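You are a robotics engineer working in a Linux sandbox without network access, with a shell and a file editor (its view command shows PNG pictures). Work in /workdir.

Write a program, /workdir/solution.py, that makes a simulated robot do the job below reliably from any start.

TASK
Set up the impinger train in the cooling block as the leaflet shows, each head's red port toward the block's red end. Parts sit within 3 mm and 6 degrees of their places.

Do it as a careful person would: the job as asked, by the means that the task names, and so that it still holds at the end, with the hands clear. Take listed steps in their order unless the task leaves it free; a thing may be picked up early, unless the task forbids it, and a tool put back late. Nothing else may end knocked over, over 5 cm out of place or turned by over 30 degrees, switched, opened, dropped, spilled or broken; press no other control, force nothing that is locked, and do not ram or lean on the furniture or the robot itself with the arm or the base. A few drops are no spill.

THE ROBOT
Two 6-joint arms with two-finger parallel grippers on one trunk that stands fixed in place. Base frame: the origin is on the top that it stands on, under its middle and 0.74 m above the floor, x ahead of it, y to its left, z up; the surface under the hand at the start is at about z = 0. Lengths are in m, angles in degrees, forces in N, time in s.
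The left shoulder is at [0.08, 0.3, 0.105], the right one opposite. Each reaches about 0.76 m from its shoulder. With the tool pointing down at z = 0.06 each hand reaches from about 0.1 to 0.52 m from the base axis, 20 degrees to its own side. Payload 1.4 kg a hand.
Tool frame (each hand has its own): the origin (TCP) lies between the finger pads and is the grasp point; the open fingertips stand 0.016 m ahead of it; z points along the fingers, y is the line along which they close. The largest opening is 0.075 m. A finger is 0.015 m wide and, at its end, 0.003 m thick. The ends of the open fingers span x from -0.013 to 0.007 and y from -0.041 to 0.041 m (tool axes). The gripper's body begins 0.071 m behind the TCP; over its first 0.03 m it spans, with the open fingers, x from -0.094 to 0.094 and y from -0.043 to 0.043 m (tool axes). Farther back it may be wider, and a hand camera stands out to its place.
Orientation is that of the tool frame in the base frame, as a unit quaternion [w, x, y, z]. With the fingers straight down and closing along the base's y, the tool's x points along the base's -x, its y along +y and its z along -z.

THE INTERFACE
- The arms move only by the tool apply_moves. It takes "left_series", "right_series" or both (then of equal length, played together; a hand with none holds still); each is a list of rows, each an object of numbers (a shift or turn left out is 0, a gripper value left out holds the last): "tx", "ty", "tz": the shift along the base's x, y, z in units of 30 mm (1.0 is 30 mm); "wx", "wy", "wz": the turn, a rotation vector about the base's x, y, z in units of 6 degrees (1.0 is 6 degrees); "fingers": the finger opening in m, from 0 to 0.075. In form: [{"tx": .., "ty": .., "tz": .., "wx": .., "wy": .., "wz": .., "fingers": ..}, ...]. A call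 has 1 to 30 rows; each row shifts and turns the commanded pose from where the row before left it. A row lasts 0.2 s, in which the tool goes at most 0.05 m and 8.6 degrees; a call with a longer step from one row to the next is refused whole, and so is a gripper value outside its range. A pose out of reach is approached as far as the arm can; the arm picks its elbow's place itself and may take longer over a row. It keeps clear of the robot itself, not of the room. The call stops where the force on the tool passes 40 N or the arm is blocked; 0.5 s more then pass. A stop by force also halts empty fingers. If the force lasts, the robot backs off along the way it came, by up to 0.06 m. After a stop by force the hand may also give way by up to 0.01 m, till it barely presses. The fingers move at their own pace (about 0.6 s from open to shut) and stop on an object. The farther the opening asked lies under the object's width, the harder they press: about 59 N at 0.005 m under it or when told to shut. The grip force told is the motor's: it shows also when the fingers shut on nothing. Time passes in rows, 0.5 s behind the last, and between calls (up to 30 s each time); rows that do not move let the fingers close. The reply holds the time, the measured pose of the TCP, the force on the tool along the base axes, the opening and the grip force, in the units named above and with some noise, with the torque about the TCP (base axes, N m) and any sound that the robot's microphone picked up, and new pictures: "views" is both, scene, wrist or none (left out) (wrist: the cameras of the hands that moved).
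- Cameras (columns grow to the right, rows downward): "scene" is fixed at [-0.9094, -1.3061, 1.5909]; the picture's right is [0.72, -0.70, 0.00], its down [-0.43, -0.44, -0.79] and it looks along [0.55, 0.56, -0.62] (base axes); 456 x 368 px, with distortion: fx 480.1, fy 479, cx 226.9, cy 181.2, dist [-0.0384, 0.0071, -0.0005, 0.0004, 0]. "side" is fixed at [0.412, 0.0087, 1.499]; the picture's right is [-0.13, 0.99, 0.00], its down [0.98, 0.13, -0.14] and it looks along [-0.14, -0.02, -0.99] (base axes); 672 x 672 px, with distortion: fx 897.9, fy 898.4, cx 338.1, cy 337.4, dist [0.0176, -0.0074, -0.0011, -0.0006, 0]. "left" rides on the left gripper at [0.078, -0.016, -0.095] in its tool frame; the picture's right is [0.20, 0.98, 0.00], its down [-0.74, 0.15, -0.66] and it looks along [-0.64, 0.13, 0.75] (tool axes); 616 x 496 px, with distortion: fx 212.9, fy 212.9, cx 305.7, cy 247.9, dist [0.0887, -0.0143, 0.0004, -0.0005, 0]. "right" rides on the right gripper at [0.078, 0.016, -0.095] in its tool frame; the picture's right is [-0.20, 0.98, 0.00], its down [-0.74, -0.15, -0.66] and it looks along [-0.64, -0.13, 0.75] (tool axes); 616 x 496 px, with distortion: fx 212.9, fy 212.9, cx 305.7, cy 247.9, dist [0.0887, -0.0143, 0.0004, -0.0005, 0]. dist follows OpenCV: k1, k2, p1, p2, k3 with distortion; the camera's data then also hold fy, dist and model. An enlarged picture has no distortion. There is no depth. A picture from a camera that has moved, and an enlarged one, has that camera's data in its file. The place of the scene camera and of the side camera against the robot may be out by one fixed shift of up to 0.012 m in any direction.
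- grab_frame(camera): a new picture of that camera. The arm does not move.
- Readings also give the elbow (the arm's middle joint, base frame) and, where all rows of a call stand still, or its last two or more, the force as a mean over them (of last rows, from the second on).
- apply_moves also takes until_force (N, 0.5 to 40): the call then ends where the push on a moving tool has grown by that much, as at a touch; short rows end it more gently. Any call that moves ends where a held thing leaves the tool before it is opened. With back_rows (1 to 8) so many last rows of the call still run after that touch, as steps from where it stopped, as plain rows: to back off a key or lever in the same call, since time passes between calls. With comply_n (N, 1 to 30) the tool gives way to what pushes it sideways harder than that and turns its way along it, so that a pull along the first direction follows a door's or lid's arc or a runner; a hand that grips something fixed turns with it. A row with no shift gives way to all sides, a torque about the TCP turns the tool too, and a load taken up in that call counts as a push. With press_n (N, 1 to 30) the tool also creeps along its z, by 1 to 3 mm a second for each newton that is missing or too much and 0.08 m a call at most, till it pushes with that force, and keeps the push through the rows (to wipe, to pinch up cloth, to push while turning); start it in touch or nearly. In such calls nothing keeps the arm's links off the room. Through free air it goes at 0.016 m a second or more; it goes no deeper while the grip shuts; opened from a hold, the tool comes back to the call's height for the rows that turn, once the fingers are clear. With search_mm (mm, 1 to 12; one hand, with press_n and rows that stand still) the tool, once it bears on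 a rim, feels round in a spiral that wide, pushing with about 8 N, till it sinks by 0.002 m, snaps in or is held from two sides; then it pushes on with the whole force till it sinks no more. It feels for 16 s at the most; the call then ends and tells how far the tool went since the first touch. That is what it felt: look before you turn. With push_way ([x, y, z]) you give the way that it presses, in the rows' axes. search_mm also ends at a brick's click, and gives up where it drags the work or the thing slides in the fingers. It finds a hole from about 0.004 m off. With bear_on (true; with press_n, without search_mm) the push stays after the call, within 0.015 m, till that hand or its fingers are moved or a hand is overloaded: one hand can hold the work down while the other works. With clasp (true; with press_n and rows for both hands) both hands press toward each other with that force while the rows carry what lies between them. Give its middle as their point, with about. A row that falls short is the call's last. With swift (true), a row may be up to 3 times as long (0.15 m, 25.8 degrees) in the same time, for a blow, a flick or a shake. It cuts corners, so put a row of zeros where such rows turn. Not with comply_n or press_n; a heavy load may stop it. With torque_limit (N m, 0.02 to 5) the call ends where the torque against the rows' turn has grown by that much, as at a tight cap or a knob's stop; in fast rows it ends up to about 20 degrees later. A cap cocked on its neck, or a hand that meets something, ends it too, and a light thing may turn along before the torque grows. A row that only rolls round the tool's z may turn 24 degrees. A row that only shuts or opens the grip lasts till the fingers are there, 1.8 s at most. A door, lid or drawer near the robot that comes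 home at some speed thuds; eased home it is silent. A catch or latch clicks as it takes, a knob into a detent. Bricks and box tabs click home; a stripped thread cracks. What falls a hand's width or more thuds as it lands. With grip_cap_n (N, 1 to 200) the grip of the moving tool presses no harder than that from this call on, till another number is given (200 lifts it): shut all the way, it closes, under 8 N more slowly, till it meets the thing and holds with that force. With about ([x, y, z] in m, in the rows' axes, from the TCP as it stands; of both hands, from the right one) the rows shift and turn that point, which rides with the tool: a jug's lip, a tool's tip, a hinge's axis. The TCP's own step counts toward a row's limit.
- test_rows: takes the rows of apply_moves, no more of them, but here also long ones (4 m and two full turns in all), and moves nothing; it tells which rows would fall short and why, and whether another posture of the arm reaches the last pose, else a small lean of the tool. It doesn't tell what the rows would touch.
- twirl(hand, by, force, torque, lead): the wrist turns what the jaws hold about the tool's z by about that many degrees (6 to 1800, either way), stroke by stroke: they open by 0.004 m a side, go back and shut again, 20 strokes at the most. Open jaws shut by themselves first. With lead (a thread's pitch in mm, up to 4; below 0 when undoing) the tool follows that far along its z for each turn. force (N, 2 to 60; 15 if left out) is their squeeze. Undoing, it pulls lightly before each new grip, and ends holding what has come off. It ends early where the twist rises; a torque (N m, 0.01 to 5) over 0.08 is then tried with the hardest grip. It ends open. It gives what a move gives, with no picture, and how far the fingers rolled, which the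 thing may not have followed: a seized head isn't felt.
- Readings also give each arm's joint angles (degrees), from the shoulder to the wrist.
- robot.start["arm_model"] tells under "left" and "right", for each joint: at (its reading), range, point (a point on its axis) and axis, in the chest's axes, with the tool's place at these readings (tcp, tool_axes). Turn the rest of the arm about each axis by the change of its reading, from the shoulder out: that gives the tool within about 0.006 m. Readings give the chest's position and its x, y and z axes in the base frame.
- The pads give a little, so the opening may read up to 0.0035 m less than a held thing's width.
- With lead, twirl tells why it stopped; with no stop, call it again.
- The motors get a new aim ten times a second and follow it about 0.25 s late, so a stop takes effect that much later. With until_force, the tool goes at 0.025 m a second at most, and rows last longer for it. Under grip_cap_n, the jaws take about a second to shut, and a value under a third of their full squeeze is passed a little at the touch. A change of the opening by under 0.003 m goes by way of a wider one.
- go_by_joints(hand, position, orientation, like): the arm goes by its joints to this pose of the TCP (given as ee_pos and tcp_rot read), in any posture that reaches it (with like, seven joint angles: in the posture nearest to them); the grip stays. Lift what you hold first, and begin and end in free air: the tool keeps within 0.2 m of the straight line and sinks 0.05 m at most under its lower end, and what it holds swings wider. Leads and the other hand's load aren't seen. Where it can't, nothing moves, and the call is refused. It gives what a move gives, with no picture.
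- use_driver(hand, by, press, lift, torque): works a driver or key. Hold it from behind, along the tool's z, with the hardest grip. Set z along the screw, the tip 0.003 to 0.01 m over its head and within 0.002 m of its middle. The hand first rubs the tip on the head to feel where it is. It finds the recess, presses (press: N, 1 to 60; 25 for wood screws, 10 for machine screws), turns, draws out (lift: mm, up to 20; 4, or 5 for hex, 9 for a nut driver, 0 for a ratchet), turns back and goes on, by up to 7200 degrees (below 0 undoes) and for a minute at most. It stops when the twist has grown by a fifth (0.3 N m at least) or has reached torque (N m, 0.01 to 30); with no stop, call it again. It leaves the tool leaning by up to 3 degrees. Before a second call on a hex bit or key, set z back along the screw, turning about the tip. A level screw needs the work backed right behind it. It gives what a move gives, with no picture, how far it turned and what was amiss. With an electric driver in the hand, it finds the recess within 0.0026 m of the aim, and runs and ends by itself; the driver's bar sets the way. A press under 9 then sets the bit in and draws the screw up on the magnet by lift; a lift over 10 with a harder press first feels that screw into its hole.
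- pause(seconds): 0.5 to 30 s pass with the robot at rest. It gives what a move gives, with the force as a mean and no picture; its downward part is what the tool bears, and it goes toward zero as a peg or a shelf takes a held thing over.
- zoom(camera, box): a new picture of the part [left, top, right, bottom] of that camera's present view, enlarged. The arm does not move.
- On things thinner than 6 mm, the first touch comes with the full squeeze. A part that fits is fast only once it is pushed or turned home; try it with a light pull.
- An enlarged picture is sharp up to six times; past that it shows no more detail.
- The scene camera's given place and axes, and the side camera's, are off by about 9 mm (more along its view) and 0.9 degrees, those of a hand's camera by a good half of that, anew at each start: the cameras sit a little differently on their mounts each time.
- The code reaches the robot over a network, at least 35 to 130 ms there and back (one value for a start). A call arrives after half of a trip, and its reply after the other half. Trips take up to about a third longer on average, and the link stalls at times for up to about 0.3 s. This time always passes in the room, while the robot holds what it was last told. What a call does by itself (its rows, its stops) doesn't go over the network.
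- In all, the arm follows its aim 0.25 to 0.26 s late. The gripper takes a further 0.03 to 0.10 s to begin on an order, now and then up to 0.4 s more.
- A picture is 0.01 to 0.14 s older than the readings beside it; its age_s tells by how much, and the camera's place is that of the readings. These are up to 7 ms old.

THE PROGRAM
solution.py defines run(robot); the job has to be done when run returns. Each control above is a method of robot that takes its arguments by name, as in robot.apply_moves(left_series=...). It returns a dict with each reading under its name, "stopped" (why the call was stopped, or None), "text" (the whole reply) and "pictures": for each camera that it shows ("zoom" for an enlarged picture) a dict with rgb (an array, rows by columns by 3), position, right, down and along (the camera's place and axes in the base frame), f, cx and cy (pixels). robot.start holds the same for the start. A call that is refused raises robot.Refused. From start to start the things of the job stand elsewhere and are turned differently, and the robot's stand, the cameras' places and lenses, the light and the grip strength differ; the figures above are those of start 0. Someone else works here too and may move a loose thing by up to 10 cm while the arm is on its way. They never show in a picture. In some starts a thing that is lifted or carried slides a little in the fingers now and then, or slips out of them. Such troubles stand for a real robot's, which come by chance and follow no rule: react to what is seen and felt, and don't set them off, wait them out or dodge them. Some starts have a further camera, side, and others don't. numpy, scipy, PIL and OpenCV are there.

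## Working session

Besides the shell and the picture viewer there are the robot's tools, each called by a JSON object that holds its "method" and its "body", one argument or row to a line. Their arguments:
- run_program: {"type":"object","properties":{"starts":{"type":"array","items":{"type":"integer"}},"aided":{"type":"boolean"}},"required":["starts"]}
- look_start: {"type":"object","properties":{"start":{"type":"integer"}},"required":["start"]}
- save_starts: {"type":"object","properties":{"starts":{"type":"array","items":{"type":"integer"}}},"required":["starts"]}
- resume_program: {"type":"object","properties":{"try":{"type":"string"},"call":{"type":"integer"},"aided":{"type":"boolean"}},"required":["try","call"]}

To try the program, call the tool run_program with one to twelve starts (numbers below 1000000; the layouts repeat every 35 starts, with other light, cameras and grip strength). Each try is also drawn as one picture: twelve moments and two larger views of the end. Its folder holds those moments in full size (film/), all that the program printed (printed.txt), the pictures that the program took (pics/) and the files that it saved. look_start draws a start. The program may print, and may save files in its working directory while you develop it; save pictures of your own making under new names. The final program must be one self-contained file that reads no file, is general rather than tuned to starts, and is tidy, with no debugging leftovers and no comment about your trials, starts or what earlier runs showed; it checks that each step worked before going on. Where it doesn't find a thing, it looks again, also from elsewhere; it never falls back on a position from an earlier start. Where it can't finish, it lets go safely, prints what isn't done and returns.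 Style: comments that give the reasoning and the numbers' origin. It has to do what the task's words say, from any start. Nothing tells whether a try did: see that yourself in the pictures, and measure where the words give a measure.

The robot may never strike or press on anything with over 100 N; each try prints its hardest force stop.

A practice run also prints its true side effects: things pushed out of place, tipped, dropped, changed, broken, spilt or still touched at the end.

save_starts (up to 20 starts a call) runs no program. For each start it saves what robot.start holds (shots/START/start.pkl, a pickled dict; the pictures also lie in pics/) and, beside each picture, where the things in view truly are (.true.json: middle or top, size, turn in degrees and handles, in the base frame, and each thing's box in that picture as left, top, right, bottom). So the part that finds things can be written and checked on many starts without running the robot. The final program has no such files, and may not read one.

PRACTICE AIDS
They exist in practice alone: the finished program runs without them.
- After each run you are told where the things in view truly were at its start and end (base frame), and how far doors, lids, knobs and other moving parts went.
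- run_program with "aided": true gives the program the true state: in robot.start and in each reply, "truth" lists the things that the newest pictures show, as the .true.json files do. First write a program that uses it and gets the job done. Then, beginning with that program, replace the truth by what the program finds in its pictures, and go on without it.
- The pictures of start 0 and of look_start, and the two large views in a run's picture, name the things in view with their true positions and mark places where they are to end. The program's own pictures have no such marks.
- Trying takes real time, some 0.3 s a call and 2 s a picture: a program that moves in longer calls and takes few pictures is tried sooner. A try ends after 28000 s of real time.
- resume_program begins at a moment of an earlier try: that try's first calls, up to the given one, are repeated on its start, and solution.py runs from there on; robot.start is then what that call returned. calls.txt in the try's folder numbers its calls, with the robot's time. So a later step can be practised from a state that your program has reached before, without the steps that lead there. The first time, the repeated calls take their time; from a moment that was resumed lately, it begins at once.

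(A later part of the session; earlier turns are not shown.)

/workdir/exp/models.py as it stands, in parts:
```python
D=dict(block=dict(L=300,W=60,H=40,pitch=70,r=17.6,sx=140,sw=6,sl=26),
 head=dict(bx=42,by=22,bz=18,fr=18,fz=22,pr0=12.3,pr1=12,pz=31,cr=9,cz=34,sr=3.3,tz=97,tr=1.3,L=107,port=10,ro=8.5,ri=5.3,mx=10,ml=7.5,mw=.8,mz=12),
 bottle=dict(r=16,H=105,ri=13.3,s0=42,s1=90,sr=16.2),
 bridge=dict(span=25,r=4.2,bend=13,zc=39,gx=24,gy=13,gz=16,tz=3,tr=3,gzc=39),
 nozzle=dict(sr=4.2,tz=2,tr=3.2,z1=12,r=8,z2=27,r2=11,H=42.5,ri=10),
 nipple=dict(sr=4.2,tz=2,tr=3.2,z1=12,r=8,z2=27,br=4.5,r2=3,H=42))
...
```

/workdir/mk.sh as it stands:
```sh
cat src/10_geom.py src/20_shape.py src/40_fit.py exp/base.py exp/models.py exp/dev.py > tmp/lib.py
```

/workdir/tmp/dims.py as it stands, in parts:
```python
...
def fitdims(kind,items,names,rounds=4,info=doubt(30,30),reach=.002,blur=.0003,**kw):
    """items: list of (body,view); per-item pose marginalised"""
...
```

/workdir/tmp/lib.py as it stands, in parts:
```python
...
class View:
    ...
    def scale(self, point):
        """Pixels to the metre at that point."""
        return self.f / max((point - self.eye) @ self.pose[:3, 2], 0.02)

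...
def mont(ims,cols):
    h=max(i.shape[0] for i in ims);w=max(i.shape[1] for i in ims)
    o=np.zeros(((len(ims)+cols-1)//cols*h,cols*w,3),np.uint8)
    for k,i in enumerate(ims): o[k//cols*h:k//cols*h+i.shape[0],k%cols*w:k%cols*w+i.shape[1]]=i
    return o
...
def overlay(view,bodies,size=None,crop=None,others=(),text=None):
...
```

```bash
cd /workdir && cat src/40_fit.py exp/base.py exp/models.py exp/dev.py
```

```text
# ---------------------------------------------------------------------------
# Pictures, and fitting shapes to their edges
# ---------------------------------------------------------------------------

def ramp(x, zero, one):
    return np.clip((x - zero) / (one - zero), 0, 1)


def colour_table():
    """How well each colour of a balanced picture (64 levels a channel) suits each named colour."""
    levels = (np.arange(64, dtype=np.float32) + 0.5) / 64
    cube = np.stack(np.meshgrid(levels, levels, levels, indexing="ij"), -1).reshape(-1, 1, 3)
    hue, vivid, bright = cv2.cvtColor(cube, cv2.COLOR_RGB2HSV)[:, 0].T

    def tint(middle, sure, never, pale, full):
        off = np.abs((hue - middle + 180) % 360 - 180)
        return ramp(off, never, sure) * ramp(vivid, pale, full) * ramp(vivid * bright, 0.04, 0.09)

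    # The bench is at hue 33 and saturation 0.5, so yellow and orange have to be more vivid than that.
    table = np.ones((10, len(hue)), np.float32)
    table[RED] = tint(358, 10, 19, 0.2, 0.36)
    table[BLUE] = tint(222, 18, 35, 0.24, 0.42)
    table[GREEN] = tint(130, 25, 50, 0.14, 0.3)
    table[YELLOW] = tint(49, 6, 11, 0.5, 0.68)
    table[ORANGE] = tint(21, 6, 11, 0.6, 0.75)
    table[WOOD] = tint(33, 10, 20, 0.18, 0.3) * ramp(vivid, 0.8, 0.68)
    table[WHITE] = ramp(vivid, 0.32, 0.18) * ramp(bright, 0.26, 0.42)
    table[DARK] = ramp(vivid * bright, 0.13, 0.07) * ramp(bright, 0.68, 0.5)
    table[SLATE] = ramp(np.abs(hue - 212), 60, 30) * ramp(vivid, 0.03, 0.09) * ramp(vivid, 0.55, 0.42)
    return table


COLOUR_TABLE = colour_table()


def colour_index(rgb):
    level = (rgb.astype(np.uint8) >> 2).astype(np.int32)
    return level[..., 0] << 12 | level[..., 1] << 6 | level[..., 2]


class View:
    """A picture without distortion, its camera's pose, and the parts of the robot that may be in its way."""

    def __init__(self, rgb, f, centre, place, screens=()):
        self.levels = [rgb]
        self.f, self.centre, self.pose, self.screens = f, np.array(centre, float), place, list(screens)
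        self.size = np.array(rgb.shape[1::-1])

    @property
    def eye(self):
        return self.pose[:3, 3]

    def level(self, k):
        """The picture halved k times."""
        while len(self.levels) <= k:
            self.levels.append(cv2.pyrDown(self.levels[-1]))
        return self.levels[k]

    def project(self, points):
        local = (points - self.eye) @ self.pose[:3, :3]
        return local[..., :2] / np.maximum(local[..., 2:], 1e-6) * self.f + self.centre

    def rays(self, pixels):
        flat = (np.asarray(pixels, float) - self.centre) / self.f
        return unit(np.concatenate([flat, np.ones_like(flat[..., :1])], -1) @ self.pose[:3, :3].T)

    def scale(self, point):
        """Pixels to the metre at that point."""
        return self.f / max((point - self.eye) @ self.pose[:3, 2], 0.02)

    def holds(self, pixels, border=2):
        return ((pixels > border) & (pixels < self.size - 1 - border)).all(-1)

    def blocked(self, points, bodies=()):
        """Which points the robot (kept in the camera's frame) or the bodies hide."""
        robot = [screen.at(self.pose @ screen.pose) for screen in self.screens]
        return hidden(self.eye, points, robot, 1.5 * MM) | hidden(self.eye, points, bodies, -0.3 * MM)


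class Edges:
    """Edges of a picture that may belong to the visible edge points of a body: up to three for each point."""

    def __init__(self, body, view, others, reach):
        self.body, self.view = body, view
        self.scale = view.scale(body.middle)
        reach = max(reach * self.scale, 3.0)
        self.pixel = 2 ** int(np.clip(np.ceil(np.log2(reach / 12)), 0, 3))
        eye = apply(inverse(body.pose), view.eye)
        every = max(1, int(2.5 * self.pixel / (body.shape.spacing * self.scale)))
        place, tangent, out, colour, keep = body.shape.contour(eye, every)
        keep[keep] = ~body.shape.hides(eye, place[keep], -0.3 * MM - body.shape.rounded)
        self.possible = keep.sum()
        points = apply(body.pose, place)
        keep &= view.holds(view.project(points), 3 * self.pixel)
        keep[keep] = ~view.blocked(points[keep], [other for other in others if other is not body])
        self.points, self.colour, self.count = place[keep], colour[keep], int(keep.sum())
        if not self.count:
            return
        self.pixels = view.project(points[keep])
        along = unit(view.project(apply(body.pose, self.points + 1e-4 * tangent[keep])) - self.pixels)
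        outward = view.project(apply(body.pose, self.points + 1e-4 * out[keep])) - self.pixels
        self.normal = along[:, ::-1] * [1, -1]
        self.normal *= np.where(np.sum(self.normal * outward, 1) < 0, -1, 1)[:, None]
        self.search(along, int(np.ceil(reach / self.pixel)) + 3)

    def search(self, along, half):
        image = self.view.level(int(np.log2(self.pixel)))
        line = self.pixels[:, None] / self.pixel + self.normal[:, None] * np.arange(-half, half + 1)[:, None]
        profile = np.mean([cv2.remap(image, (line + along[:, None] * side).astype(np.float32), None,
                                     cv2.INTER_LINEAR, borderMode=cv2.BORDER_REPLICATE)
                           for side in (-1.2, 0, 1.2)], axis=0, dtype=np.float32)
        change = profile[:, 2:] - profile[:, :-2]
        grey = change.mean(-1)
        # A change of hue counts double: shadows and highlights change the brightness alone.
        slope = np.sqrt(grey ** 2 + 4 * np.mean((change - grey[..., None]) ** 2, -1))
        before, peak, after = slope[:, :-2], slope[:, 1:-1], slope[:, 2:]
        suits = COLOUR_TABLE[self.colour[:, None], colour_index(profile)]
        inner, outer = np.maximum(suits[:, :-4], suits[:, 1:-3]), suits[:, 4:]
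        strength = peak ** 2 / (peak ** 2 + 10 ** 2) * (peak >= before) * (peak > after) * (0.08 + 0.92 * inner)
        strength *= np.where(self.colour[:, None] >= RED, 1 - 0.6 * outer, 1)
        exact = np.arange(2 - half, half - 1) + 0.5 * (before - after) / np.minimum(before - 2 * peak + after, -1e-6)
        best = np.argsort(-strength, axis=1)[:, :3]
        self.strength = np.take_along_axis(strength, best, 1)
        self.offset = np.clip(np.take_along_axis(exact, best, 1), -half, half) * self.pixel

    def misses(self):
        """How far (pixels) each candidate lies outside its edge point, at the poses as they are now."""
        moved = self.view.project(apply(self.body.pose, self.points)) - self.pixels
        return self.offset - np.sum(moved * self.normal, 1)[:, None]

    def pulls(self, blur):
        """Each point's miss and weight, with candidates weighed by their nearness; and the width used."""
        width = max(blur * self.scale, 0.7 * self.pixel)
        misses = self.misses()
        weight = self.strength * np.exp(-0.5 * (misses / width) ** 2)
        total = weight.sum(1) + 1e-9
        return (weight * misses).sum(1) / total, total / (total + 0.15), width

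    def agreement(self, blur=0.4 * MM):
        """For each point, from 0 to 1, how clearly the picture has an edge there."""
        width = max(blur * self.scale, 0.9 * self.pixel)
        return (self.strength * np.exp(-0.5 * (self.misses() / width) ** 2)).max(1)

    def slopes(self):
        """The points, and how their pixels move along the normals as they shift."""
        points = apply(self.body.pose, self.points)
        local = (points - self.view.eye) @ self.view.pose[:3, :3]
        inward = -np.sum(self.normal * local[:, :2], 1) / local[:, 2]
        return points, np.c_[self.normal, inward] * (self.view.f / local[:, 2:]) @ self.view.pose[:3, :3].T


def doubt(shift, turn):
    """Information matrix of a pose that is known to so many mm and degrees (one number or three for each)."""
    return np.diag(1 / np.r_[np.ones(3) * shift * MM, np.ones(3) * turn * DEG] ** 2)


def fit(bodies, views, free, others=(), reach=4 * MM):
    """Move the free bodies and views till the bodies' edges lie on the pictures' edges.

    free maps each of them to the information that ties it to its present pose.
    Returns the last Edges and, for each free one, its covariance.
    """
    slot = {node: slice(6 * k, 6 * k + 6) for k, node in enumerate(free)}
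    anchor = {node: node.pose for node in free}
    scene = list(bodies) + [other for other in others if other not in bodies]
    reaches = [reach / 2.2 ** k for k in range(8) if reach / 2.2 ** k > 1.2 * MM] + [0.9 * MM]
    for reach in reaches:
        found = [Edges(body, view, scene, reach) for body in bodies for view in views]
        found = [edges for edges in found if edges.count > 5]
        for blur in reach * np.array([0.5, 0.4, 0.3, 0.22, 0.16]):
            matrix, pull = np.zeros((6 * len(free),) * 2), np.zeros(6 * len(free))
            for node, information in free.items():
                matrix[slot[node], slot[node]] = information
                pull[slot[node]] = information @ gap(node.pose, anchor[node])
            for edges in found:
                miss, weight, width = edges.pulls(blur)
                points, slope = edges.slopes()
                rows = np.zeros((edges.count, len(pull)))
                for node, sign in ((edges.body, 1), (edges.view, -1)):
                    if node in slot:
                        rows[:, slot[node]] = sign * np.c_[slope, np.cross(points - node.pose[:3, 3], slope)]
                # Neighbouring points err alike, so each counts as if it were twice as unsure as the width.
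                weighed = rows.T * (weight / (2 * width) ** 2)
                matrix += weighed @ rows
                pull += weighed @ miss
            step = np.linalg.solve(matrix, pull)
            for node in free:
                node.pose = nudged(node.pose, step[slot[node]])
    spread = np.linalg.inv(matrix)
    return found, {node: spread[slot[node], slot[node]] for node in free}


def support(found, body):
    """The share of the body's visible edge points that have an edge, and how many views' worth are visible."""
    own = [edges for edges in found if edges.body is body]
    if not own:
        return 0.0, 0.0
    return (float(np.concatenate([edges.agreement() for edges in own]).mean()),
            sum(edges.count / edges.possible for edges in own))
import pickle, time
np.set_printoptions(precision=2,suppress=True,linewidth=170)
def rpose(r,side):
    w,x,y,z=r[side+'_tcp_rot']; return pose(Rotation.from_quat([x,y,z,w]).as_matrix(),r[side+'_ee_pos'])
class A:
    def __init__(s,robot,side):
        s.robot=robot;s.side=side;s.ch=Chain(side,robot.start);s.r=robot.start;s.cmd=rpose(s.r,side)
    def rows(s,path,fingers=None,**kw):
        rows=[]
        for T in path:
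            g=gap(s.cmd,T); s.cmd=T
            row=dict(zip(['tx','ty','tz','wx','wy','wz'],map(float,np.r_[g[:3]/.03,g[3:]/DEG/6])))
            if fingers is not None: row['fingers']=fingers
            rows.append(row)
        for k in range(0,len(rows),30):
            t=time.time()
            s.r=s.robot.apply_moves(**{s.side+'_series':rows[k:k+30]},**kw); s.dt=time.time()-t
            if s.r['stopped']: print('STOP',s.r['stopped']); break
        return s.r
    def goq(s,q,step=.03,**kw):
        q0=s.ch.solve(s.cmd)[0]
        for n in range(1,200):
            P=s.ch.tool(np.linspace(q0,q,n+1)); G=np.array([gap(a,b) for a,b in zip(P,P[1:])])
            if norm(G[:,:3]).max()<step and norm(G[:,3:]).max()<7*DEG: break
        return s.rows(P[1:],**kw)
    def go(s,T,**kw):
        q,room=s.ch.solve(T); assert room>0,(q/DEG,room)
        return s.goq(q,**kw)
    def line(s,T,n,**kw):
        g=gap(s.cmd,T); c=s.cmd
        return s.rows([nudged(c,g*k/n) for k in range(1,n+1)],**kw)
    def T(s): return rpose(s.r,s.side)
    def show(s,tag):
        g=gap(s.cmd,s.T()); print(tag,'t%.1f rt%.2f'%(s.r['t'],s.dt),'pos',s.T()[:3,3]*1000,'err',g[:3]*1000,g[3:]/DEG,'dq',(s.ch.solve(s.T())[0]-s.ch.solve(s.cmd)[0])/DEG,'F',s.r[s.side+'_contact_force'])
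CAM={'left':pose(np.array([[0.2029,0.9792,0],[-0.7385,0.153,-0.6566],[-0.643,0.1332,0.7542]]).T,[.078,-.016,-.095]),
     'right':pose(np.array([[-0.2029,0.9792,0],[-0.7385,-0.153,-0.6566],[-0.643,-0.1332,0.7542]]).T,[.078,.016,-.095])}
LOG=[]
def campose(p): return pose(np.array([p['right'],p['down'],p['along']]).T,p['position'])
def zoomat(robot,cam,T,pts,tag,arms=(),pad=0):
    p=robot.start['pictures'][cam]; c=apply(inverse(T),pts)
    uv=cv2.projectPoints(c,np.zeros(3),np.zeros(3),np.array([[p['f'],0,p['cx']],[0,p['fy'],p['cy']],[0,0,1]]),p['dist'])[0][:,0]
    h,w=p['rgb'].shape[:2]
    box=np.clip(np.r_[uv.min(0)-pad,uv.max(0)+pad],0,[w,h,w,h])
    return zoombox(robot,cam,box,tag,arms)
def zoombox(robot,cam,box,tag,arms=()):
    try: r=robot.zoom(camera=cam,box=[int(b) for b in box])
    except robot.Refused as e: print('refused',e,box); return
    LOG.append(dict(tag=tag,cam=cam,pic=r['pictures']['zoom'],truth=r.get('truth'),box=box,read={a.side:{k:v for k,v in a.r.items() if k!='pictures'} for a in arms},cmd={a.side:a.cmd for a in arms}))
    return r
def cube(c,h): return np.array(c)+np.array(list(itertools.product([-1,1],repeat=3)))*h
def dump(): pickle.dump(LOG,open('log.pkl','wb'))
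def watchdog(seconds,last=lambda:None):
    import threading,os,sys,traceback
    main=threading.current_thread().ident
    def bite():
        print('WATCHDOG'); traceback.print_stack(sys._current_frames()[main],file=sys.stdout)
        try: last()
        finally: sys.stdout.flush(); os._exit(1)
    t=threading.Timer(seconds,bite); t.daemon=True; t.start()
D=dict(block=dict(L=300,W=60,H=40,pitch=70,r=17.6,sx=140,sw=6,sl=26),
 head=dict(bx=42,by=22,bz=18,fr=18,fz=22,pr0=12.3,pr1=12,pz=31,cr=9,cz=34,sr=3.3,tz=97,tr=1.3,L=107,port=10,ro=8.5,ri=5.3,mx=10,ml=7.5,mw=.8,mz=12),
 bottle=dict(r=16,H=105,ri=13.3,s0=42,s1=90,sr=16.2),
 bridge=dict(span=25,r=4.2,bend=13,zc=39,gx=24,gy=13,gz=16,tz=3,tr=3,gzc=39),
 nozzle=dict(sr=4.2,tz=2,tr=3.2,z1=12,r=8,z2=27,r2=11,H=42.5,ri=10),
 nipple=dict(sr=4.2,tz=2,tr=3.2,z1=12,r=8,z2=27,br=4.5,r2=3,H=42))
def m_block(L,W,H,pitch,r,sx,sw,sl):
    s=Shape(3).box([0,0,H/2],[L,W,H],ANY)
    for k in (-1.5,-.5,.5,1.5): s.ring([k*pitch,0,H],r,ANY)
    return s.stripe([sx,0,H],[0,sl,0],[-sw,0,0],RED).stripe([-sx,0,H],[0,sl,0],[-sw,0,0],BLUE).done()
def m_head(bx,by,bz,fr,fz,pr0,pr1,pz,cr,cz,sr,tz,tr,L,port,ro,ri,mx,ml,mw,mz):
    s=Shape().box([0,0,-bz/2],[bx,by,bz],WHITE).turned(-fz,-bz,fr,fr,WHITE,'low high').turned(-pz,-fz,pr1,pr0,WHITE).turned(-cz,-pz,cr,pr1,WHITE,'low')
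    s.turned(-tz,-cz,sr,sr,WHITE).turned(-L,-tz,tr,sr,WHITE,'low')
    for sg,c in ((1,RED),(-1,BLUE)):
        s.ring([sg*port,0,0],ro,c).ring([sg*port,0,0],ri,c,inside=False)
        for f in (1,-1): s.stripe([sg*mx,f*by/2,-mz],[-f*ml,0,0],[0,0,mw],c)
    return s.done()
def m_bottle(r,H,ri,s0,s1,sr,c=BLUE):
    return Shape(2).turned(0,s0,r,r,ANY,'low').turned(s0,s1,sr,sr,c).turned(s1,H,r,r,ANY,'high').ring(EZ*H,ri,ANY).ring(EZ*s0,sr,c,None,inside=False).ring(EZ*s1,sr,c,None).done()
def m_bridge(span,r,bend,zc,gx,gy,gz,tz,tr,gzc):
    s=Shape(1).box([0,0,gzc],[gx,gy,gz],GREEN,rounded=1.5)
    for g in (1,-1):
        s.cone([g*span,0,0],[g*span,0,tz],tr,r,ANY).ring([g*span,0,0],tr,ANY,-EZ,(r-tr)/tz)
        P=[[g*span,0,tz]]+[[g*(span-bend+bend*np.cos(t)),0,zc-bend+bend*np.sin(t)] for t in np.linspace(0,np.pi/2,5)]
        for a,b in zip(P,P[1:]): s.cone(a,b,r,r,ANY)
    return s.done()
def m_nozzle(sr,tz,tr,z1,r,z2,r2,H,ri):
    return Shape(1).turned(0,tz,tr,sr,RED,'low').turned(tz,z1,sr,sr,RED).turned(z1,z2,r,r,RED,'low').turned(z2,H,r,r2,RED,'high').done()
def m_nipple(sr,tz,tr,z1,r,z2,br,r2,H):
    return Shape(1).turned(0,tz,tr,sr,BLUE,'low').turned(tz,z1,sr,sr,BLUE).turned(z1,z2,r,r,BLUE,'low high').turned(z2,H-5,br,br,BLUE).turned(H-5,H,br,r2,BLUE,'high').done()
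def mk(k,**o): return globals()['m_'+k](**{**D[k],**o})
def mont(ims,cols):
    h=max(i.shape[0] for i in ims);w=max(i.shape[1] for i in ims)
    o=np.zeros(((len(ims)+cols-1)//cols*h,cols*w,3),np.uint8)
    for k,i in enumerate(ims): o[k//cols*h:k//cols*h+i.shape[0],k%cols*w:k%cols*w+i.shape[1]]=i
    return o
def mkview(p): 
    T=campose(p); u,_,vt=np.linalg.svd(T[:3,:3]); T[:3,:3]=u@vt
    return View(p['rgb'],p['f'],[p['cx'],p['cy']],T)
def overlay(view,bodies,size=None,crop=None,others=(),text=None):
    lo,hi=np.zeros(2),view.size*1.
    if crop is not None:
        uv=view.project(np.concatenate([b.corners for b in crop])); uv=np.clip(uv,0,view.size); c=(uv.min(0)+uv.max(0))/2; h=(uv.max(0)-uv.min(0)).max()*.58+4; lo,hi=c-h,c+h
    k=1 if size is None else size/(hi-lo).max()
    im=cv2.warpAffine(view.level(0),np.array([[k,0,-lo[0]*k],[0,k,-lo[1]*k]]),tuple(int(x) for x in (hi-lo)*k),flags=cv2.INTER_CUBIC)[:,:,::-1].copy()
    for b in bodies:
        e=Edges(b,view,list(bodies)+list(others),.001)
        if e.count:
            for p,a in zip((e.pixels-lo)*k,e.agreement()): cv2.circle(im,tuple(int(x*16) for x in p),12,(0,255,0) if a>.4 else (255,0,255),-1,cv2.LINE_AA,4)
    if text: cv2.putText(im,text,(3,14),0,.45,(0,255,255),1)
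    return im
```

```bash
cd /workdir && cat tmp/dims.py tmp/t6.py tmp/t7.py tmp/tab.py exp/calib.py exp/e3.py; python3 tmp/tab.py | head -40; ls runs/003_start4/pics
```

```text
from lib import *
def fitdims(kind,items,names,rounds=4,info=doubt(30,30),reach=.002,blur=.0003,**kw):
    """items: list of (body,view); per-item pose marginalised"""
    for it in range(rounds):
        sh=mk(kind,**kw); H=np.eye(len(names))/1.5**2; g=np.zeros(len(names)); sup=[]
        alts=[mk(kind,**{n:D[kind][n]+1e-3},**kw) for n in names]
        for b,v in items:
            b.shape=sh; T0=getattr(b,'T0',b.pose); 
            if hasattr(b,'T0'): b.pose=shifted(b.pose,unit(b.middle-v.eye)*((apply(T0,sh.middle)-b.middle)@unit(b.middle-v.eye)))
            I=getattr(b,'info',info)
            f,_=fit([b],[v],{b:I},reach=reach)
            if not f: continue
            sup.append(support(f,b)[0])
            e=Edges(b,v,[],reach); miss,w,width=e.pulls(blur*(2 if it<rounds/2 else 1)); pts,sl=e.slopes()
            eye=apply(inverse(b.pose),v.eye); P0=sh.contour(eye)[0]
            from scipy.spatial import cKDTree
            idx=cKDTree(P0).query(e.points)[1]
            def dP(a):
                P=a.contour(eye)[0]
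                return (P[idx]-P0[idx])/1e-3 if P.shape==P0.shape else 0*P0[idx]
            Jd=np.array([np.sum(dP(a)@b.pose[:3,:3].T*sl,1) for a in alts]).T
            Jp=np.c_[sl,np.cross(pts-b.pose[:3,3],sl)]; W=w/(2*width)**2
            A_=np.linalg.inv(Jp.T*W@Jp+I); B=Jd.T*W@Jp
            H+=Jd.T*W@Jd-B@A_@B.T; g+=Jd.T*W@miss-B@A_@(Jp.T*W@miss)
        st=np.linalg.solve(H,g)
        for n,s in zip(names,st): D[kind][n]+=s
    print(kind,'support %.2f'%np.mean(sup),' '.join('%s=%.2f(%.2f)'%(n,D[kind][n],s) for n,s in zip(names,np.sqrt(np.diag(np.linalg.inv(H))))))
def coarse(b,v,span=7*DEG):
    """turn the camera so that paint dabs / edges match"""
    best=None; T0=v.pose
    img=v.level(0); idx=colour_index(img); maps={c:cv2.GaussianBlur(COLOUR_TABLE[c][idx],(0,0),3) for c in set(b.shape.paint[:,6].astype(int))}
    P=apply(b.pose,b.shape.paint[:,:3]); C=b.shape.paint[:,6].astype(int); res=[]
    for a in itertools.product(np.arange(-span,span,.5*DEG),np.arange(-span,span,.5*DEG),np.arange(-3,3.1,1.5)*DEG):
        v.pose=T0@pose(rot(a)); uv=np.clip(v.project(P),0,v.size-1).astype(int)
        res.append((sum(np.sqrt(maps[c][uv[C==c,1],uv[C==c,0]].mean()) for c in maps)-norm(np.array(a)),a))
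    v.pose=T0@pose(rot(max(res)[1]))
from dims import *
import json,glob
from tab import truth
KIND={'impinger bottle':'bottle','impinger head':'head','bridge tube':'bridge','inlet nozzle':'nozzle','outlet nipple':'nipple'}
def options(t,k):
    sh=mk(k); ti=t['tilt']*DEG; out=[]
    for yaw in np.arange(0,360,12 if ti>.1 else 360)*DEG:
        for roll in ([t['yaw']*DEG] if ti<.1 else [0] if k in('nozzle','nipple') else [0,np.pi]):
            R=axis_rot(2,yaw)@axis_rot(0,ti)@axis_rot(2,roll); out.append(pose(R,t['centre']-R@sh.middle))
    return sh,out
def find(v,t,k,span):
    sh,opts=options(t,k); g=cv2.GaussianBlur(v.level(1).astype('f4'),(0,0),1.2)
    gx,gy=cv2.Sobel(g,-1,1,0)/8,cv2.Sobel(g,-1,0,1)/8
    maps=[np.tanh(norm(gx*np.cos(a)+gy*np.sin(a))/6) for a in np.arange(8)*np.pi/8]; mean=np.mean(maps,0); maps=[m-.7*mean for m in maps]
    n=int(span*v.f/2); maps=[np.pad(m,n+700) for m in maps]; best=[]
    for T in opts:
        P,Tn,_,c,keep=sh.contour(apply(inverse(T),v.eye),3); keep&=~sh.hides(apply(inverse(T),v.eye),P,-.001)
        uv=v.project(apply(T,P[keep])); dd=v.project(apply(T,P[keep]+1e-4*Tn[keep]))-uv; o=np.round(np.arctan2(dd[:,0],-dd[:,1])/np.pi*8).astype(int)%8
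        u=np.clip(uv/2,-690,900).astype(int)+700
        acc=sum(maps[oo][y:y+2*n+1,x:x+2*n+1] for (x,y),oo in zip(u,o))/len(o); j=np.unravel_index(acc.argmax(),acc.shape)
        m=apply(T,sh.middle); ray=v.rays(v.project(m)+2*(np.array(j[::-1])-n)); best.append((acc.max(),shifted(T,v.eye+ray*norm(m-v.eye)-m)))
    res=[]
    for sc,T in sorted(best,key=lambda b:-b[0])[:4]:
        b=Body(k,sh,T); I=doubt(30,2 if t['tilt']==0 else 6); r=unit(b.middle-v.eye); I[:3,:3]+=np.outer(r,r)/.004**2; b.info=I; b.T0=T
        f,_=fit([b],[v],{b:I},reach=.004); res.append((support(f,b)[0],b))
    return max(res,key=lambda r:r[0])
items=[]
for s in (6,27,35):
    T=json.load(open(f'../shots/{s}/pics/000_side.true.json'))['things']
    for f in sorted(glob.glob(f'../runs/005_start{s}/pics/*zoom.json'))[2:15]:
        p={k:np.array(x) for k,x in json.load(open(f)).items()}; p['rgb']=cv2.imread(f[:-4]+'png')[:,:,::-1].copy(); v=mkview(p)
        t=min([t for t in truth(s) if t['name'] in KIND],key=lambda t:norm(v.project(np.array(t['centre']))-336))
        items.append((*find(v,t,KIND[t['name']],1.3*DEG),v))
for s in (27,21,15):
    for l in pickle.load(open(f'../runs/007_start{s}/log.pkl','rb')):
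        if 'thing' in l: v=mkview(l['pic']); items.append((*find(v,l['thing'],KIND[l['tag']],7*DEG),v))
pickle.dump(items,open('parts.pkl','wb'))
for k in D: print(k,np.array([i[0] for i in items if i[1].kind==k]))
from dims import *
items=pickle.load(open('parts.pkl','rb')); ims=[]
for k,n in (('head',5),('bridge',4),('nozzle',3),('nipple',4),('bottle',2)):
    for sc,b,v in sorted([i for i in items if i[1].kind==k],key=lambda i:-i[0]*i[2].scale(i[1].middle))[:n]: ims.append(overlay(v,[b],330,[b],text='%.2f'%sc))
cv2.imwrite('b.png',mont(ims,6))
import json,glob
def truth(s):
    seen={}
    for f in sorted(glob.glob(f'/workdir/shots/{s}/pics/*.true.json')):
        for t in json.load(open(f))['things']:
            seen[(t['name'],tuple(t.get('centre',t.get('top',[]))))]=t
    return list(seen.values())
if __name__=='__main__':
  names={}
  for s in range(36):
    T=truth(s)
    o=f'{s}:'
    for n,a in [('impinger bottle','B'),('impinger head','H'),('bridge tube','U'),('inlet nozzle','Z'),('outlet nipple','N'),('head stand','S')]:
        o+=' '+a
        for t in T:
            if t['name']==n:
                o+=' (%d,%d'%(t['centre'][0]*100,t['centre'][1]*100)
                if n=='head stand': o+=' y%d'%t['yaw']
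                if t['tilt']!=(90 if a=='H' else 0): o+=' t%d z%d'%(t['tilt'],t['centre'][2]*1000)
                elif a=='H' and t['centre'][2]!=0.018: o+=' z%d'%(t['centre'][2]*1000)
                o+=')'
    for t in T: names[t['name']]=names.get(t['name'],0)+1
    print(o)
  print(names)
def calib_poses(ch,side,yb,q0,count):
    rng=np.random.default_rng(1); N=60000
    blk=cube([.38,yb,.04],[.025,.15,0])
    T=pose(axis_rot(2,rng.uniform(-2.5,2.5,N))@axis_rot(1,rng.uniform(-1,1,N))@axis_rot(0,rng.uniform(-.8,.8,N))@Chain.DOWN,np.c_[rng.uniform(.15,.48,N),yb+rng.uniform(-.3,.3,N),rng.uniform(.16,.27,N)])
    q,room=ch.solve(T); ok=room>6*DEG
    C=inverse(T@CAM[side]); c=np.einsum('nij,kj->nki',C[:,:3,:3],blk)+C[:,None,:3,3]; uv=c[...,:2]/c[...,2:]
    ok&=(c[...,2].min(1)>.05)&(np.abs(uv[...,0]).max(1)<1.2)&(uv[...,1].min(1)>-1.0)&(uv[...,1].max(1)<.3)&(uv[...,1].mean(1)<-.2)
    out=[]; body=np.r_[cube([-.005,0,-.1],[.1,.045,.03]),cube([0,0,0],[.01,.045,.016])]
    for qq in q[ok][:3000]:
        P=ch.tool(np.linspace(q0,qq,12)); pts=(np.einsum('nij,kj->nki',P[:,:3,:3],body)+P[:,None,:3,3])[3:].reshape(-1,3)
        if pts[:,2].min()<.135 or (pts[:,0]-.35*pts[:,2]).max()>.46 or (norm(pts[:,:2])<.12).any(): continue
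        out.append(qq); q0=qq
        if len(out)==count: break
    return out
park=lambda ch: np.array([np.sign(ch.foot[1])*35,-10,85,80,0,0])*DEG
def run(robot):
    watchdog(400,dump)
    tr={tuple(t['centre']):t for t in robot.start['truth'][:13]}
    b0=[t for t in tr.values() if t['name']=='impinger bottle'][0]['centre']
    yb={420:.09}.get(int(round(b0[0]*1000)),-.0 if b0[1]>.3 else -.17)
    arms=[A(robot,'left'),A(robot,'right')]
    for a in arms:
        a.line(pose(axis_rot(1,-.15)@a.cmd[:3,:3],a.cmd[:3,3]+[-.04,0,.05]),3); a.goq(park(a.ch))
    cnt={}
    for a in arms:
        for n,q in enumerate(calib_poses(a.ch,a.side,yb,park(a.ch),12)):
            a.goq(q); C=a.T()@CAM[a.side]; k=0
            for key,t in sorted(tr.items(),key=lambda kt:cnt.get(kt[1]['name'],0)):
                c=apply(inverse(C),t['centre']); uv=c[:2]/c[2]
                if c[2]>.06 and norm(c)<.3 and abs(uv[0])<1.1 and -.9<uv[1]<-.15 and k<3:
                    k+=1; cnt[t['name']]=cnt.get(t['name'],0)+1
                    zoomat(robot,a.side,C,cube(t['centre'],max(t['size'])*.3),t['name'],[a],pad=22); LOG[-1]['thing']=t
            if n%4==0: zoombox(robot,a.side,[0,0,616,496],'full',[a])
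        a.goq(park(a.ch))
    dump(); print(cnt)
0: B (50,27) (16,19) (26,20) (11,7) H (16,-10) (58,-33) (34,-18 t114 z31) (48,-1) U (42,12) (33,16) (31,-3) Z (12,-19) N (47,10) S (41,-32 y13)
1: B (23,16) (12,-18) (46,-14) (15,-10) H (46,-32 t79 z12) (31,-9) (11,-51) (35,-57) U (30,-31) (42,3) (32,0) Z (48,-19 t84 z8) N (49,10) S
2: B (11,1) (24,30) (46,11) (37,21) H (36,-48) (38,-36) (31,-34 t79 z11) (17,-47 z24) U (12,6) (43,-19) (31,12) Z (17,-7) N (33,-9) S (26,-41 y-5)
3: B (46,-2) (13,9) (35,28) (23,18) H (59,-37) (31,-41) (42,-22) (41,-41) U (30,13) (28,25) (45,8) Z (17,-30) N (40,18) S (45,-34 y-8)
4: B (45,43) (36,45) (11,49) (30,15) H (50,-7) (38,0) (29,-2) (17,11) U (33,41) (22,41) (28,5) Z (13,27) N (32,3) S
5: B (42,1) (31,-11) (31,5) (32,-19) H (42,-21) (50,-46) (18,-33 t74 z16) (48,-33) U (14,7) (16,-24) (14,-47) Z (31,-25) N (19,-15) S
6: B (41,9) (24,11) (19,20) (36,28) H (51,-41) (15,-20) (28,-47) (31,-12) U (46,-15) (46,-8) (32,-4) Z (10,-12) N (32,20) S (33,-38 y0)
7: B (37,7) (31,-18) (32,-3) (15,-13) H (45,-39 t77 z13) (43,-24 t79 z12) (15,-44) (46,-30) U (30,-31) (22,-11) (48,-38 t85 z6) Z (14,-61) N (31,-47) S
8: B (45,25) (26,28) (31,36) (30,3) H (45,2 t79 z11) (44,-38) (16,-22) (28,-23 z24) U (49,34) (48,-11) (9,9) Z (29,-2) N (35,28) S (31,-29 y1)
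9: B (30,-10) (31,-24) (11,3) (43,5) H (31,-59) (38,-60) (52,-51) (16,-37) U (14,-12) (46,-20) (12,-47) Z (30,3) N (21,2) S
10: B (26,13) (9,0) (12,13) (19,22) H (13,-19) (43,-30) (27,-42) (41,-46) U (11,-12) (21,1) (33,15) Z (17,-5) N (31,-9) S (29,-38 y6)
11: B (4,11) (27,-1) (29,20) (17,24) H (39,-25) (16,-47) (32,-32 z24) (14,-41) U (6,-15) (39,5) (42,-6) Z (13,-11) N (28,-17) S (28,-37 y9)
12: B (14,-13) (36,26) (25,15) (31,-5) H (31,-13 t114 z31) (44,-33) (47,-20) (44,-43) U (13,-21) (45,-9) (13,-44) Z (43,6) N (25,-4) S (36,-37 y4)
13: B (23,5) (40,0) (32,-7) (44,16) H (50,-43) (45,-20 t101 z24) (45,-61) (45,-29 t114 z31) U (29,-38) (15,-3) (27,0) Z (15,-28) N (33,-21) S
14: B (22,17) (45,21) (38,21) (17,5) H (51,-38) (31,-48) (17,-40) (44,-5) U (39,7 t90 z7) (39,-23) (12,-13) Z (33,-3 t1 z21) N (33,13) S (33,-38 y0)
15: B (34,1) (24,17) (39,11) (18,-11) H (39,-37 z24) (18,-29 t73 z17) (18,-49) (31,-14) U (44,-10) (16,-2) (41,-51) Z (32,-3 t83 z8) N (17,-18) S (33,-43 y0)
16: B (18,-13) (41,5) (10,5) (38,13) H (22,-39) (47,-35) (31,-33) (50,2 t126 z49) U (31,19) (15,-3) (27,8) Z (30,-52) N (16,-18) S (33,-43 y0)
17: B (30,42) (8,14) (42,41) (36,38) H (15,8) (21,-26) (40,-21) (42,14) U (45,0) (10,-15) (30,8) Z (47,5) N (30,0) S (39,-16 y-8)
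18: B (25,13) (15,2) (40,7) (31,26) H (45,-51) (33,-18 t104 z56) (21,-37) (16,-46) U (15,-34) (49,-36) (29,6) Z (32,-18 t83 z8) N (11,-12) S (34,-43 y2)
19: B (31,8) (39,20) (22,9) (45,-17) H (33,-48) (54,-50 z24) (56,-39) (41,-13 t107 z58) U (29,-5) (16,-22) (46,-5) Z (28,-37) N (41,2) S (43,-45 y-7)
20: B (38,18) (23,-27) (16,4) (41,29) H (31,-6 t79 z12) (38,-44) (39,-30) (46,0) U (8,-17) (17,12) (33,5) Z (44,-18) N (32,-3 t90 z8) S (35,-35 y-1)
21: B (44,39) (23,22) (6,8) (45,18) H (18,-9) (35,-18) (50,-26) (18,-34) U (26,31) (46,8) (32,24) Z (28,-19) N (21,-1 t90 z8) S (34,-30 y-4)
22: B (40,1) (47,-1) (48,11) (43,-22) H (36,-54) (48,-32) (46,-40) (17,-40) U (39,-3) (11,-6) (14,8) Z (49,-18) N (19,-10) S (33,-45 y-2)
23: B (37,21) (14,13) (41,15) (34,10) H (32,-28) (17,-19 t114 z31) (28,-47) (44,-11) U (29,29) (50,-31) (32,-5) Z (28,11) N (22,12) S (33,-38 y0)
24: B (40,26) (11,15) (13,39) (41,32) H (52,-20) (15,3) (46,11 t78 z13) (34,-25 z24) U (45,-7) (29,23) (31,2) Z (30,-11) N (34,50) S (35,-20 y12)
25: B (32,26) (32,33) (22,25) (46,-2) H (47,-11 t79 z11) (48,-13 t79 z12) (44,-38) (6,-10) U (11,-5) (44,9) (16,-12) Z (17,5) N (11,13) S (37,-30 y-3)
26: B (13,-7) (42,-11) (13,-21) (34,5) H (43,-48) (18,-63) (42,-42) (27,-66) U (13,-34) (12,-47) (32,-11) Z (41,-68) N (45,-29) S
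27: B (42,35) (16,11) (28,37) (31,6) H (47,-10) (46,4 t78 z13) (15,-7) (32,-10) U (30,-5) (31,25 t85 z6) (48,8 t85 z6) Z (45,12) N (46,31) S (33,-18 y0)
28: B (23,39) (22,22) (46,30) (52,31) H (34,-39 t79 z12) (53,0 t134 z45) (48,-7) (47,2 t114 z31) U (13,-17) (14,2) (46,-22) Z (30,0) N (32,21) S (40,-32 y-6)
29: B (30,37) (46,19) (42,33) (45,4) H (23,-27) (16,-21) (51,-16) (47,-4) U (27,-11) (18,-2) (31,-5) Z (45,-28) N (17,13) S (32,-19 y2)
30: B (23,16) (27,9) (45,16) (48,-4) H (30,-22) (37,-41) (13,-55) (45,-26) U (42,3) (11,0) (44,-33) Z (14,-24) N (11,-8) S
31: B (23,18) (14,20) (19,29) (39,-7) H (31,-43) (46,-41) (41,-19) (41,-1 t180 z54) U (9,-11) (25,-3 t85 z6) (9,5) Z (37,4) N (26,9) S (31,-36 y14)
32: B (17,8) (29,6) (10,1) (47,16) H (38,-52) (46,-44) (42,-19) (53,-61) U (46,-12) (24,-17 t14 z27) (15,-30) Z (48,-25) N (34,5) S
33: B (15,-9) (27,6) (42,6) (44,-24) H (46,-5 t101 z24) (15,-39) (32,-29 t116 z33) (32,-27 t114 z31) U (32,-19) (7,-6) (31,-1) Z (51,-49) N (29,-5 t90 z8) S (30,-46 y-3)
34: B (44,-2) (30,-19) (33,-1) (32,-10) H (15,-45) (18,-57) (42,-20 t78 z13) (36,-50) U (15,0) (44,-46) (31,-39) Z (31,-51) N (39,-4) S
35: B (50,27) (16,19) (26,20) (11,7) H (16,-10) (58,-33) (34,-18 t114 z31) (48,-1) U (42,12) (33,16) (31,-3) Z (12,-19) N (47,10) S (41,-32 y13)
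{'impinger bottle': 144, 'impinger head': 144, 'bridge tube': 108, 'inlet nozzle': 36, 'outlet nipple': 36, 'head stand': 26, 'display board': 31, 'cell block': 3, 'air pump': 10, 'battery cell': 29, 'leaflet': 5, 'fittings block': 4}
000_left.json
000_left.png
000_right.json
000_right.png
000_scene.json
000_scene.png
000_side.json
000_side.png
001_zoom.json
001_zoom.png
002_zoom.json
002_zoom.png
003_zoom.json
003_zoom.png
004_zoom.json
004_zoom.png
005_zoom.json
005_zoom.png
006_zoom.json
006_zoom.png
007_zoom.json
007_zoom.png
008_zoom.json
008_zoom.png
009_zoom.json
009_zoom.png
010_zoom.json
010_zoom.png
011_left.json
011_left.png
```

View /workdir/start0/pics/000_side.png

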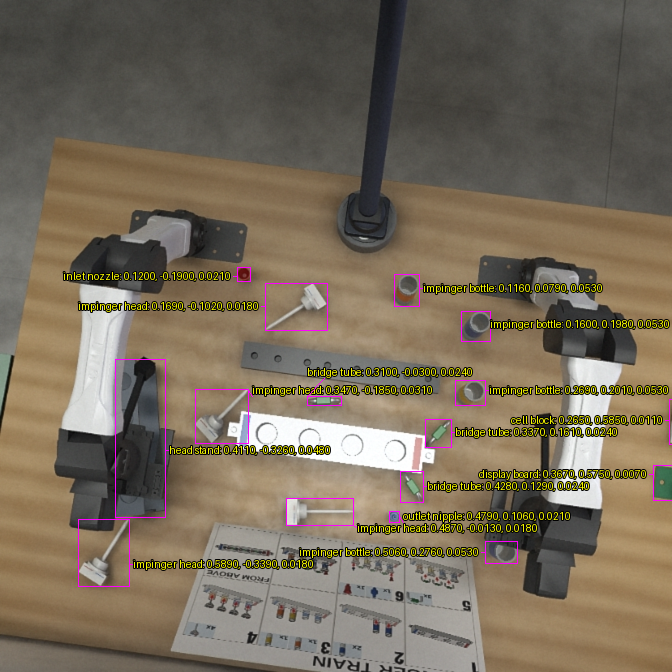

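```bash
cd /workdir && sh mk.sh && cd tmp && cat > t9.py <<'E'
from dims import *
items=pickle.load(open('parts.pkl','rb'))
names=dict(head='fr fz pr0 pr1 pz cr cz sr tz tr port ro ri mx ml mw mz bz by'.split(),bottle='ri s0 s1 sr'.split(),bridge='r bend zc gx gy gz tz tr gzc'.split(),
 nozzle='sr tz tr z1 r z2'.split(),nipple='sr tz tr z1 z2 br r2'.split())
D['head'].update(mz=13.5,mw=.5,ml=7); D['bridge'].update(zc=40.5,gzc=40.5,gz=13)
for k in names:
    it=[(b,v) for s,b,v in items if b.kind==k and s>.36]
    print(k,len(it))
    fitdims(k,it,names[k],rounds=6)
ims=[]
for k,n in (('head',5),('bridge',4),('nozzle',3),('nipple',4),('bottle',2)):
    for sc,b,v in sorted([i for i in items if i[1].kind==k and i[0]>.36],key=lambda i:-i[0]*i[2].scale(i[1].middle))[:n]: ims.append(overlay(v,[b],330,[b],text='%.2f'%sc))
cv2.imwrite('b.png',mont(ims,6))
E
time timeout 500 python3 t9.py
```

```text
head 14
head support 0.70 fr=17.97(0.04) fz=21.15(0.05) pr0=12.66(0.14) pr1=12.56(0.13) pz=28.28(0.35) cr=10.45(0.05) cz=32.14(0.06) sr=2.86(0.02) tz=98.52(0.44) tr=1.11(0.08) port=10.48(0.07) ro=9.47(0.08) ri=5.84(0.08) mx=10.48(0.11) ml=8.02(0.11) mw=0.51(0.03) mz=12.66(0.05) bz=17.08(0.04) by=21.12(0.12)
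bottle 24
bottle support 0.57 ri=13.80(0.02) s0=41.34(0.12) s1=94.00(0.09) sr=16.18(0.03)
bridge 14
bridge support 0.57 r=4.01(0.01) bend=11.34(0.21) zc=39.85(0.16) gx=24.64(0.07) gy=13.57(0.06) gz=13.17(0.08) tz=1.34(0.42) tr=3.33(0.17) gzc=39.84(0.15)
nozzle 4
nozzle support 0.75 sr=3.93(0.19) tz=1.61(1.10) tr=2.81(0.90) z1=13.08(0.52) r=7.48(0.08) z2=29.21(0.60)
nipple 4
nipple support 0.63 sr=3.88(0.15) tz=1.75(1.00) tr=2.75(0.71) z1=12.01(0.27) z2=24.91(0.29) br=3.91(0.08) r2=2.84(0.09)
real	0m4.494s
user	0m4.576s
sys	0m0.099s
```

View /workdir/tmp/b.png

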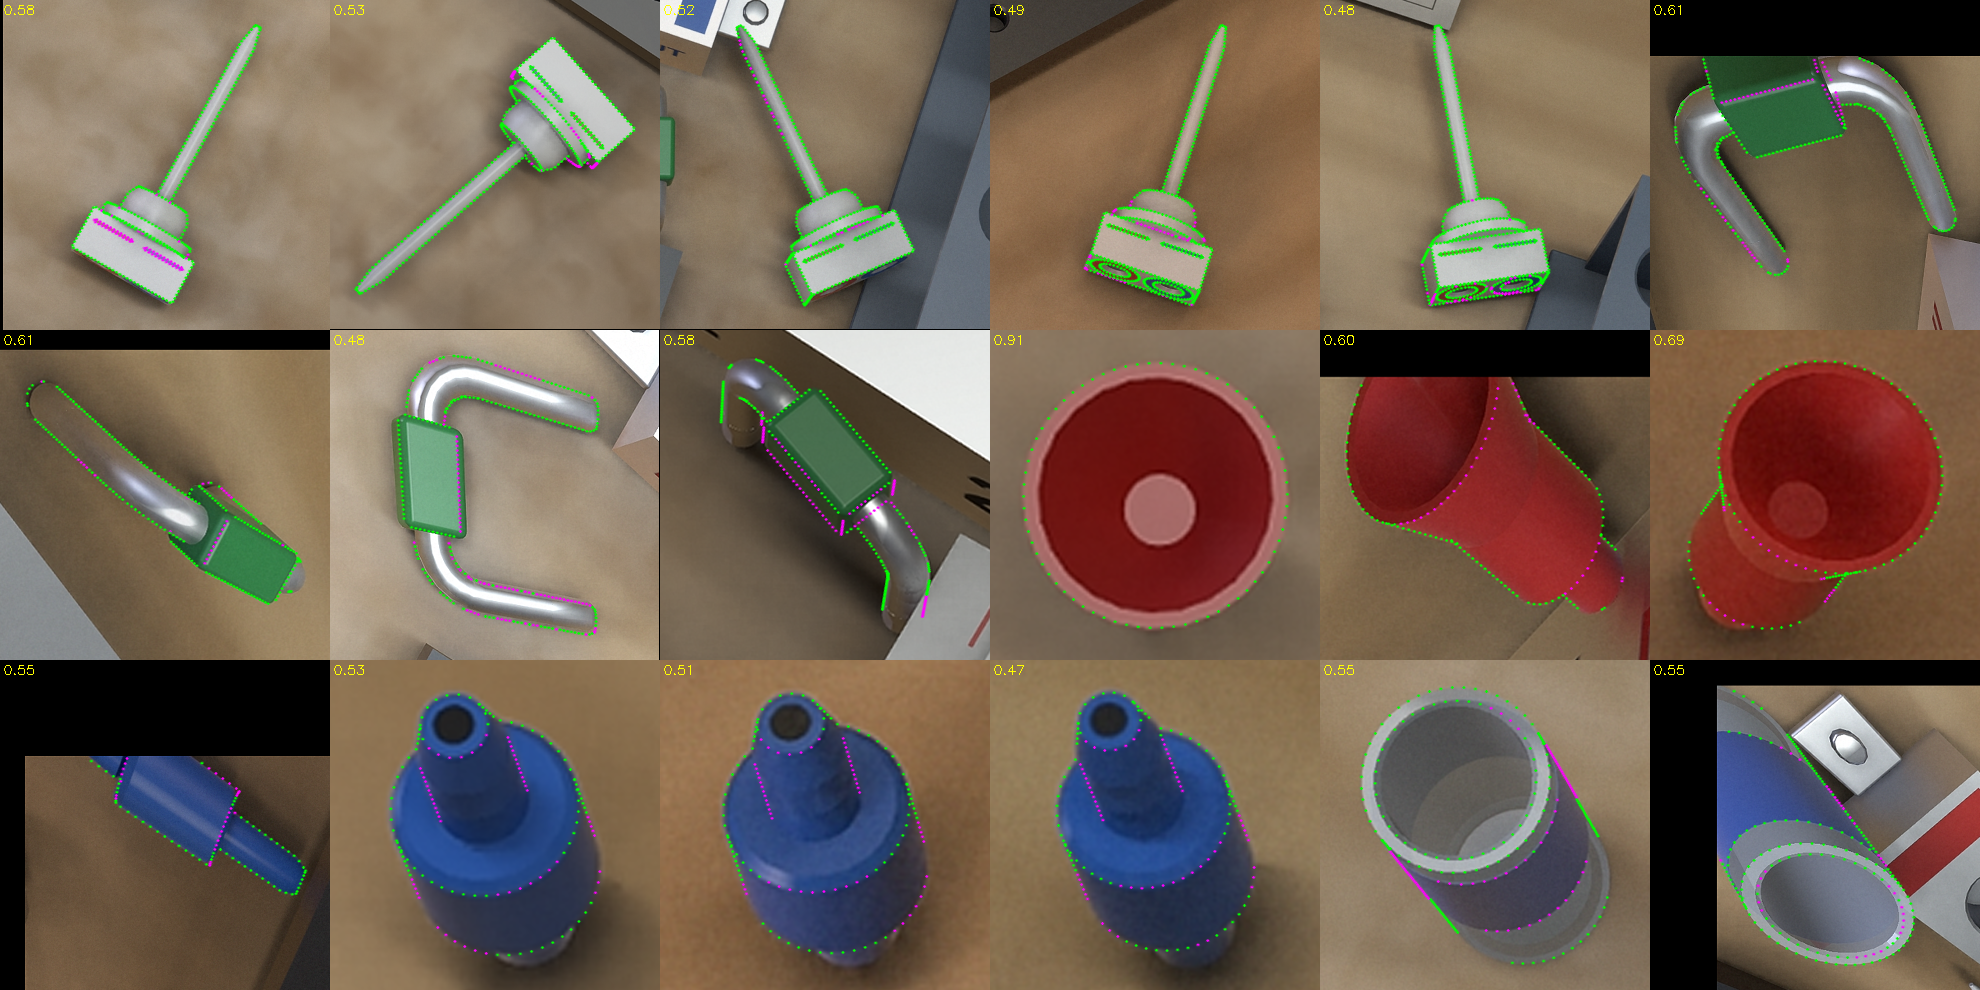

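```bash
cd /workdir/tmp && cat > t10.py <<'E'
from dims import *
L=pickle.load(open('../runs/006_start6/log.pkl','rb'))
print([(i,l['tag'],l['cam']) for i,l in enumerate(L) if l['tag']!='block'][:40])
ims=[l['pic']['rgb'][:,:,::-1] for l in L if 'fing' in str(l['tag'])]
st=pickle.load(open('../shots/6/start.pkl','rb'))
ims+= [st['pictures'][c]['rgb'][:,:,::-1] for c in ('left','right','scene')]
print([ (l['box'],l['pic']['f'],l['pic']['cx'],l['pic']['cy']) for l in L if 'fing' in str(l['tag'])])
cv2.imwrite('a.png',mont(ims,3))
E
python3 t10.py
```

```text
[(0, 'fixblock', 'side'), (1, 'fingers', 'left'), (2, 'fingers', 'left'), (3, 'fingers', 'left'), (5, 'hand', 'side'), (7, 'fingers', 'left'), (10, 'hand', 'side'), (14, 'hand', 'side'), (16, 'fingers', 'left'), (19, 'hand', 'side'), (23, 'hand', 'side'), (25, 'fingers', 'left'), (28, 'hand', 'side'), (32, 'hand', 'side'), (34, 'fingers', 'left'), (35, 'fingers', 'right'), (36, 'fingers', 'right'), (37, 'fingers', 'right'), (39, 'hand', 'side'), (41, 'fingers', 'right'), (44, 'hand', 'side'), (48, 'hand', 'side'), (50, 'fingers', 'right'), (53, 'hand', 'side'), (57, 'hand', 'side'), (59, 'fingers', 'right'), (62, 'hand', 'side'), (66, 'hand', 'side'), (68, 'fingers', 'right')]
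[([190, 130, 430, 324], 559.8, 297.1, 302.6), ([190, 130, 430, 324], 559.8, 297.1, 302.6), ([190, 130, 430, 324], 559.8, 297.1, 302.6), ([190, 130, 430, 324], 559.8, 297.1, 302.6), ([190, 130, 430, 324], 559.8, 297.1, 302.6), ([190, 130, 430, 324], 559.8, 297.1, 302.6), ([190, 130, 430, 324], 559.8, 297.1, 302.6), ([190, 130, 430, 324], 559.8, 297.1, 302.6), ([190, 130, 430, 324], 559.8, 297.1, 302.6), ([190, 130, 430, 324], 559.8, 297.1, 302.6), ([190, 130, 430, 324], 559.8, 297.1, 302.6), ([190, 130, 430, 324], 559.8, 297.1, 302.6), ([190, 130, 430, 324], 559.8, 297.1, 302.6), ([190, 130, 430, 324], 559.8, 297.1, 302.6)]
```

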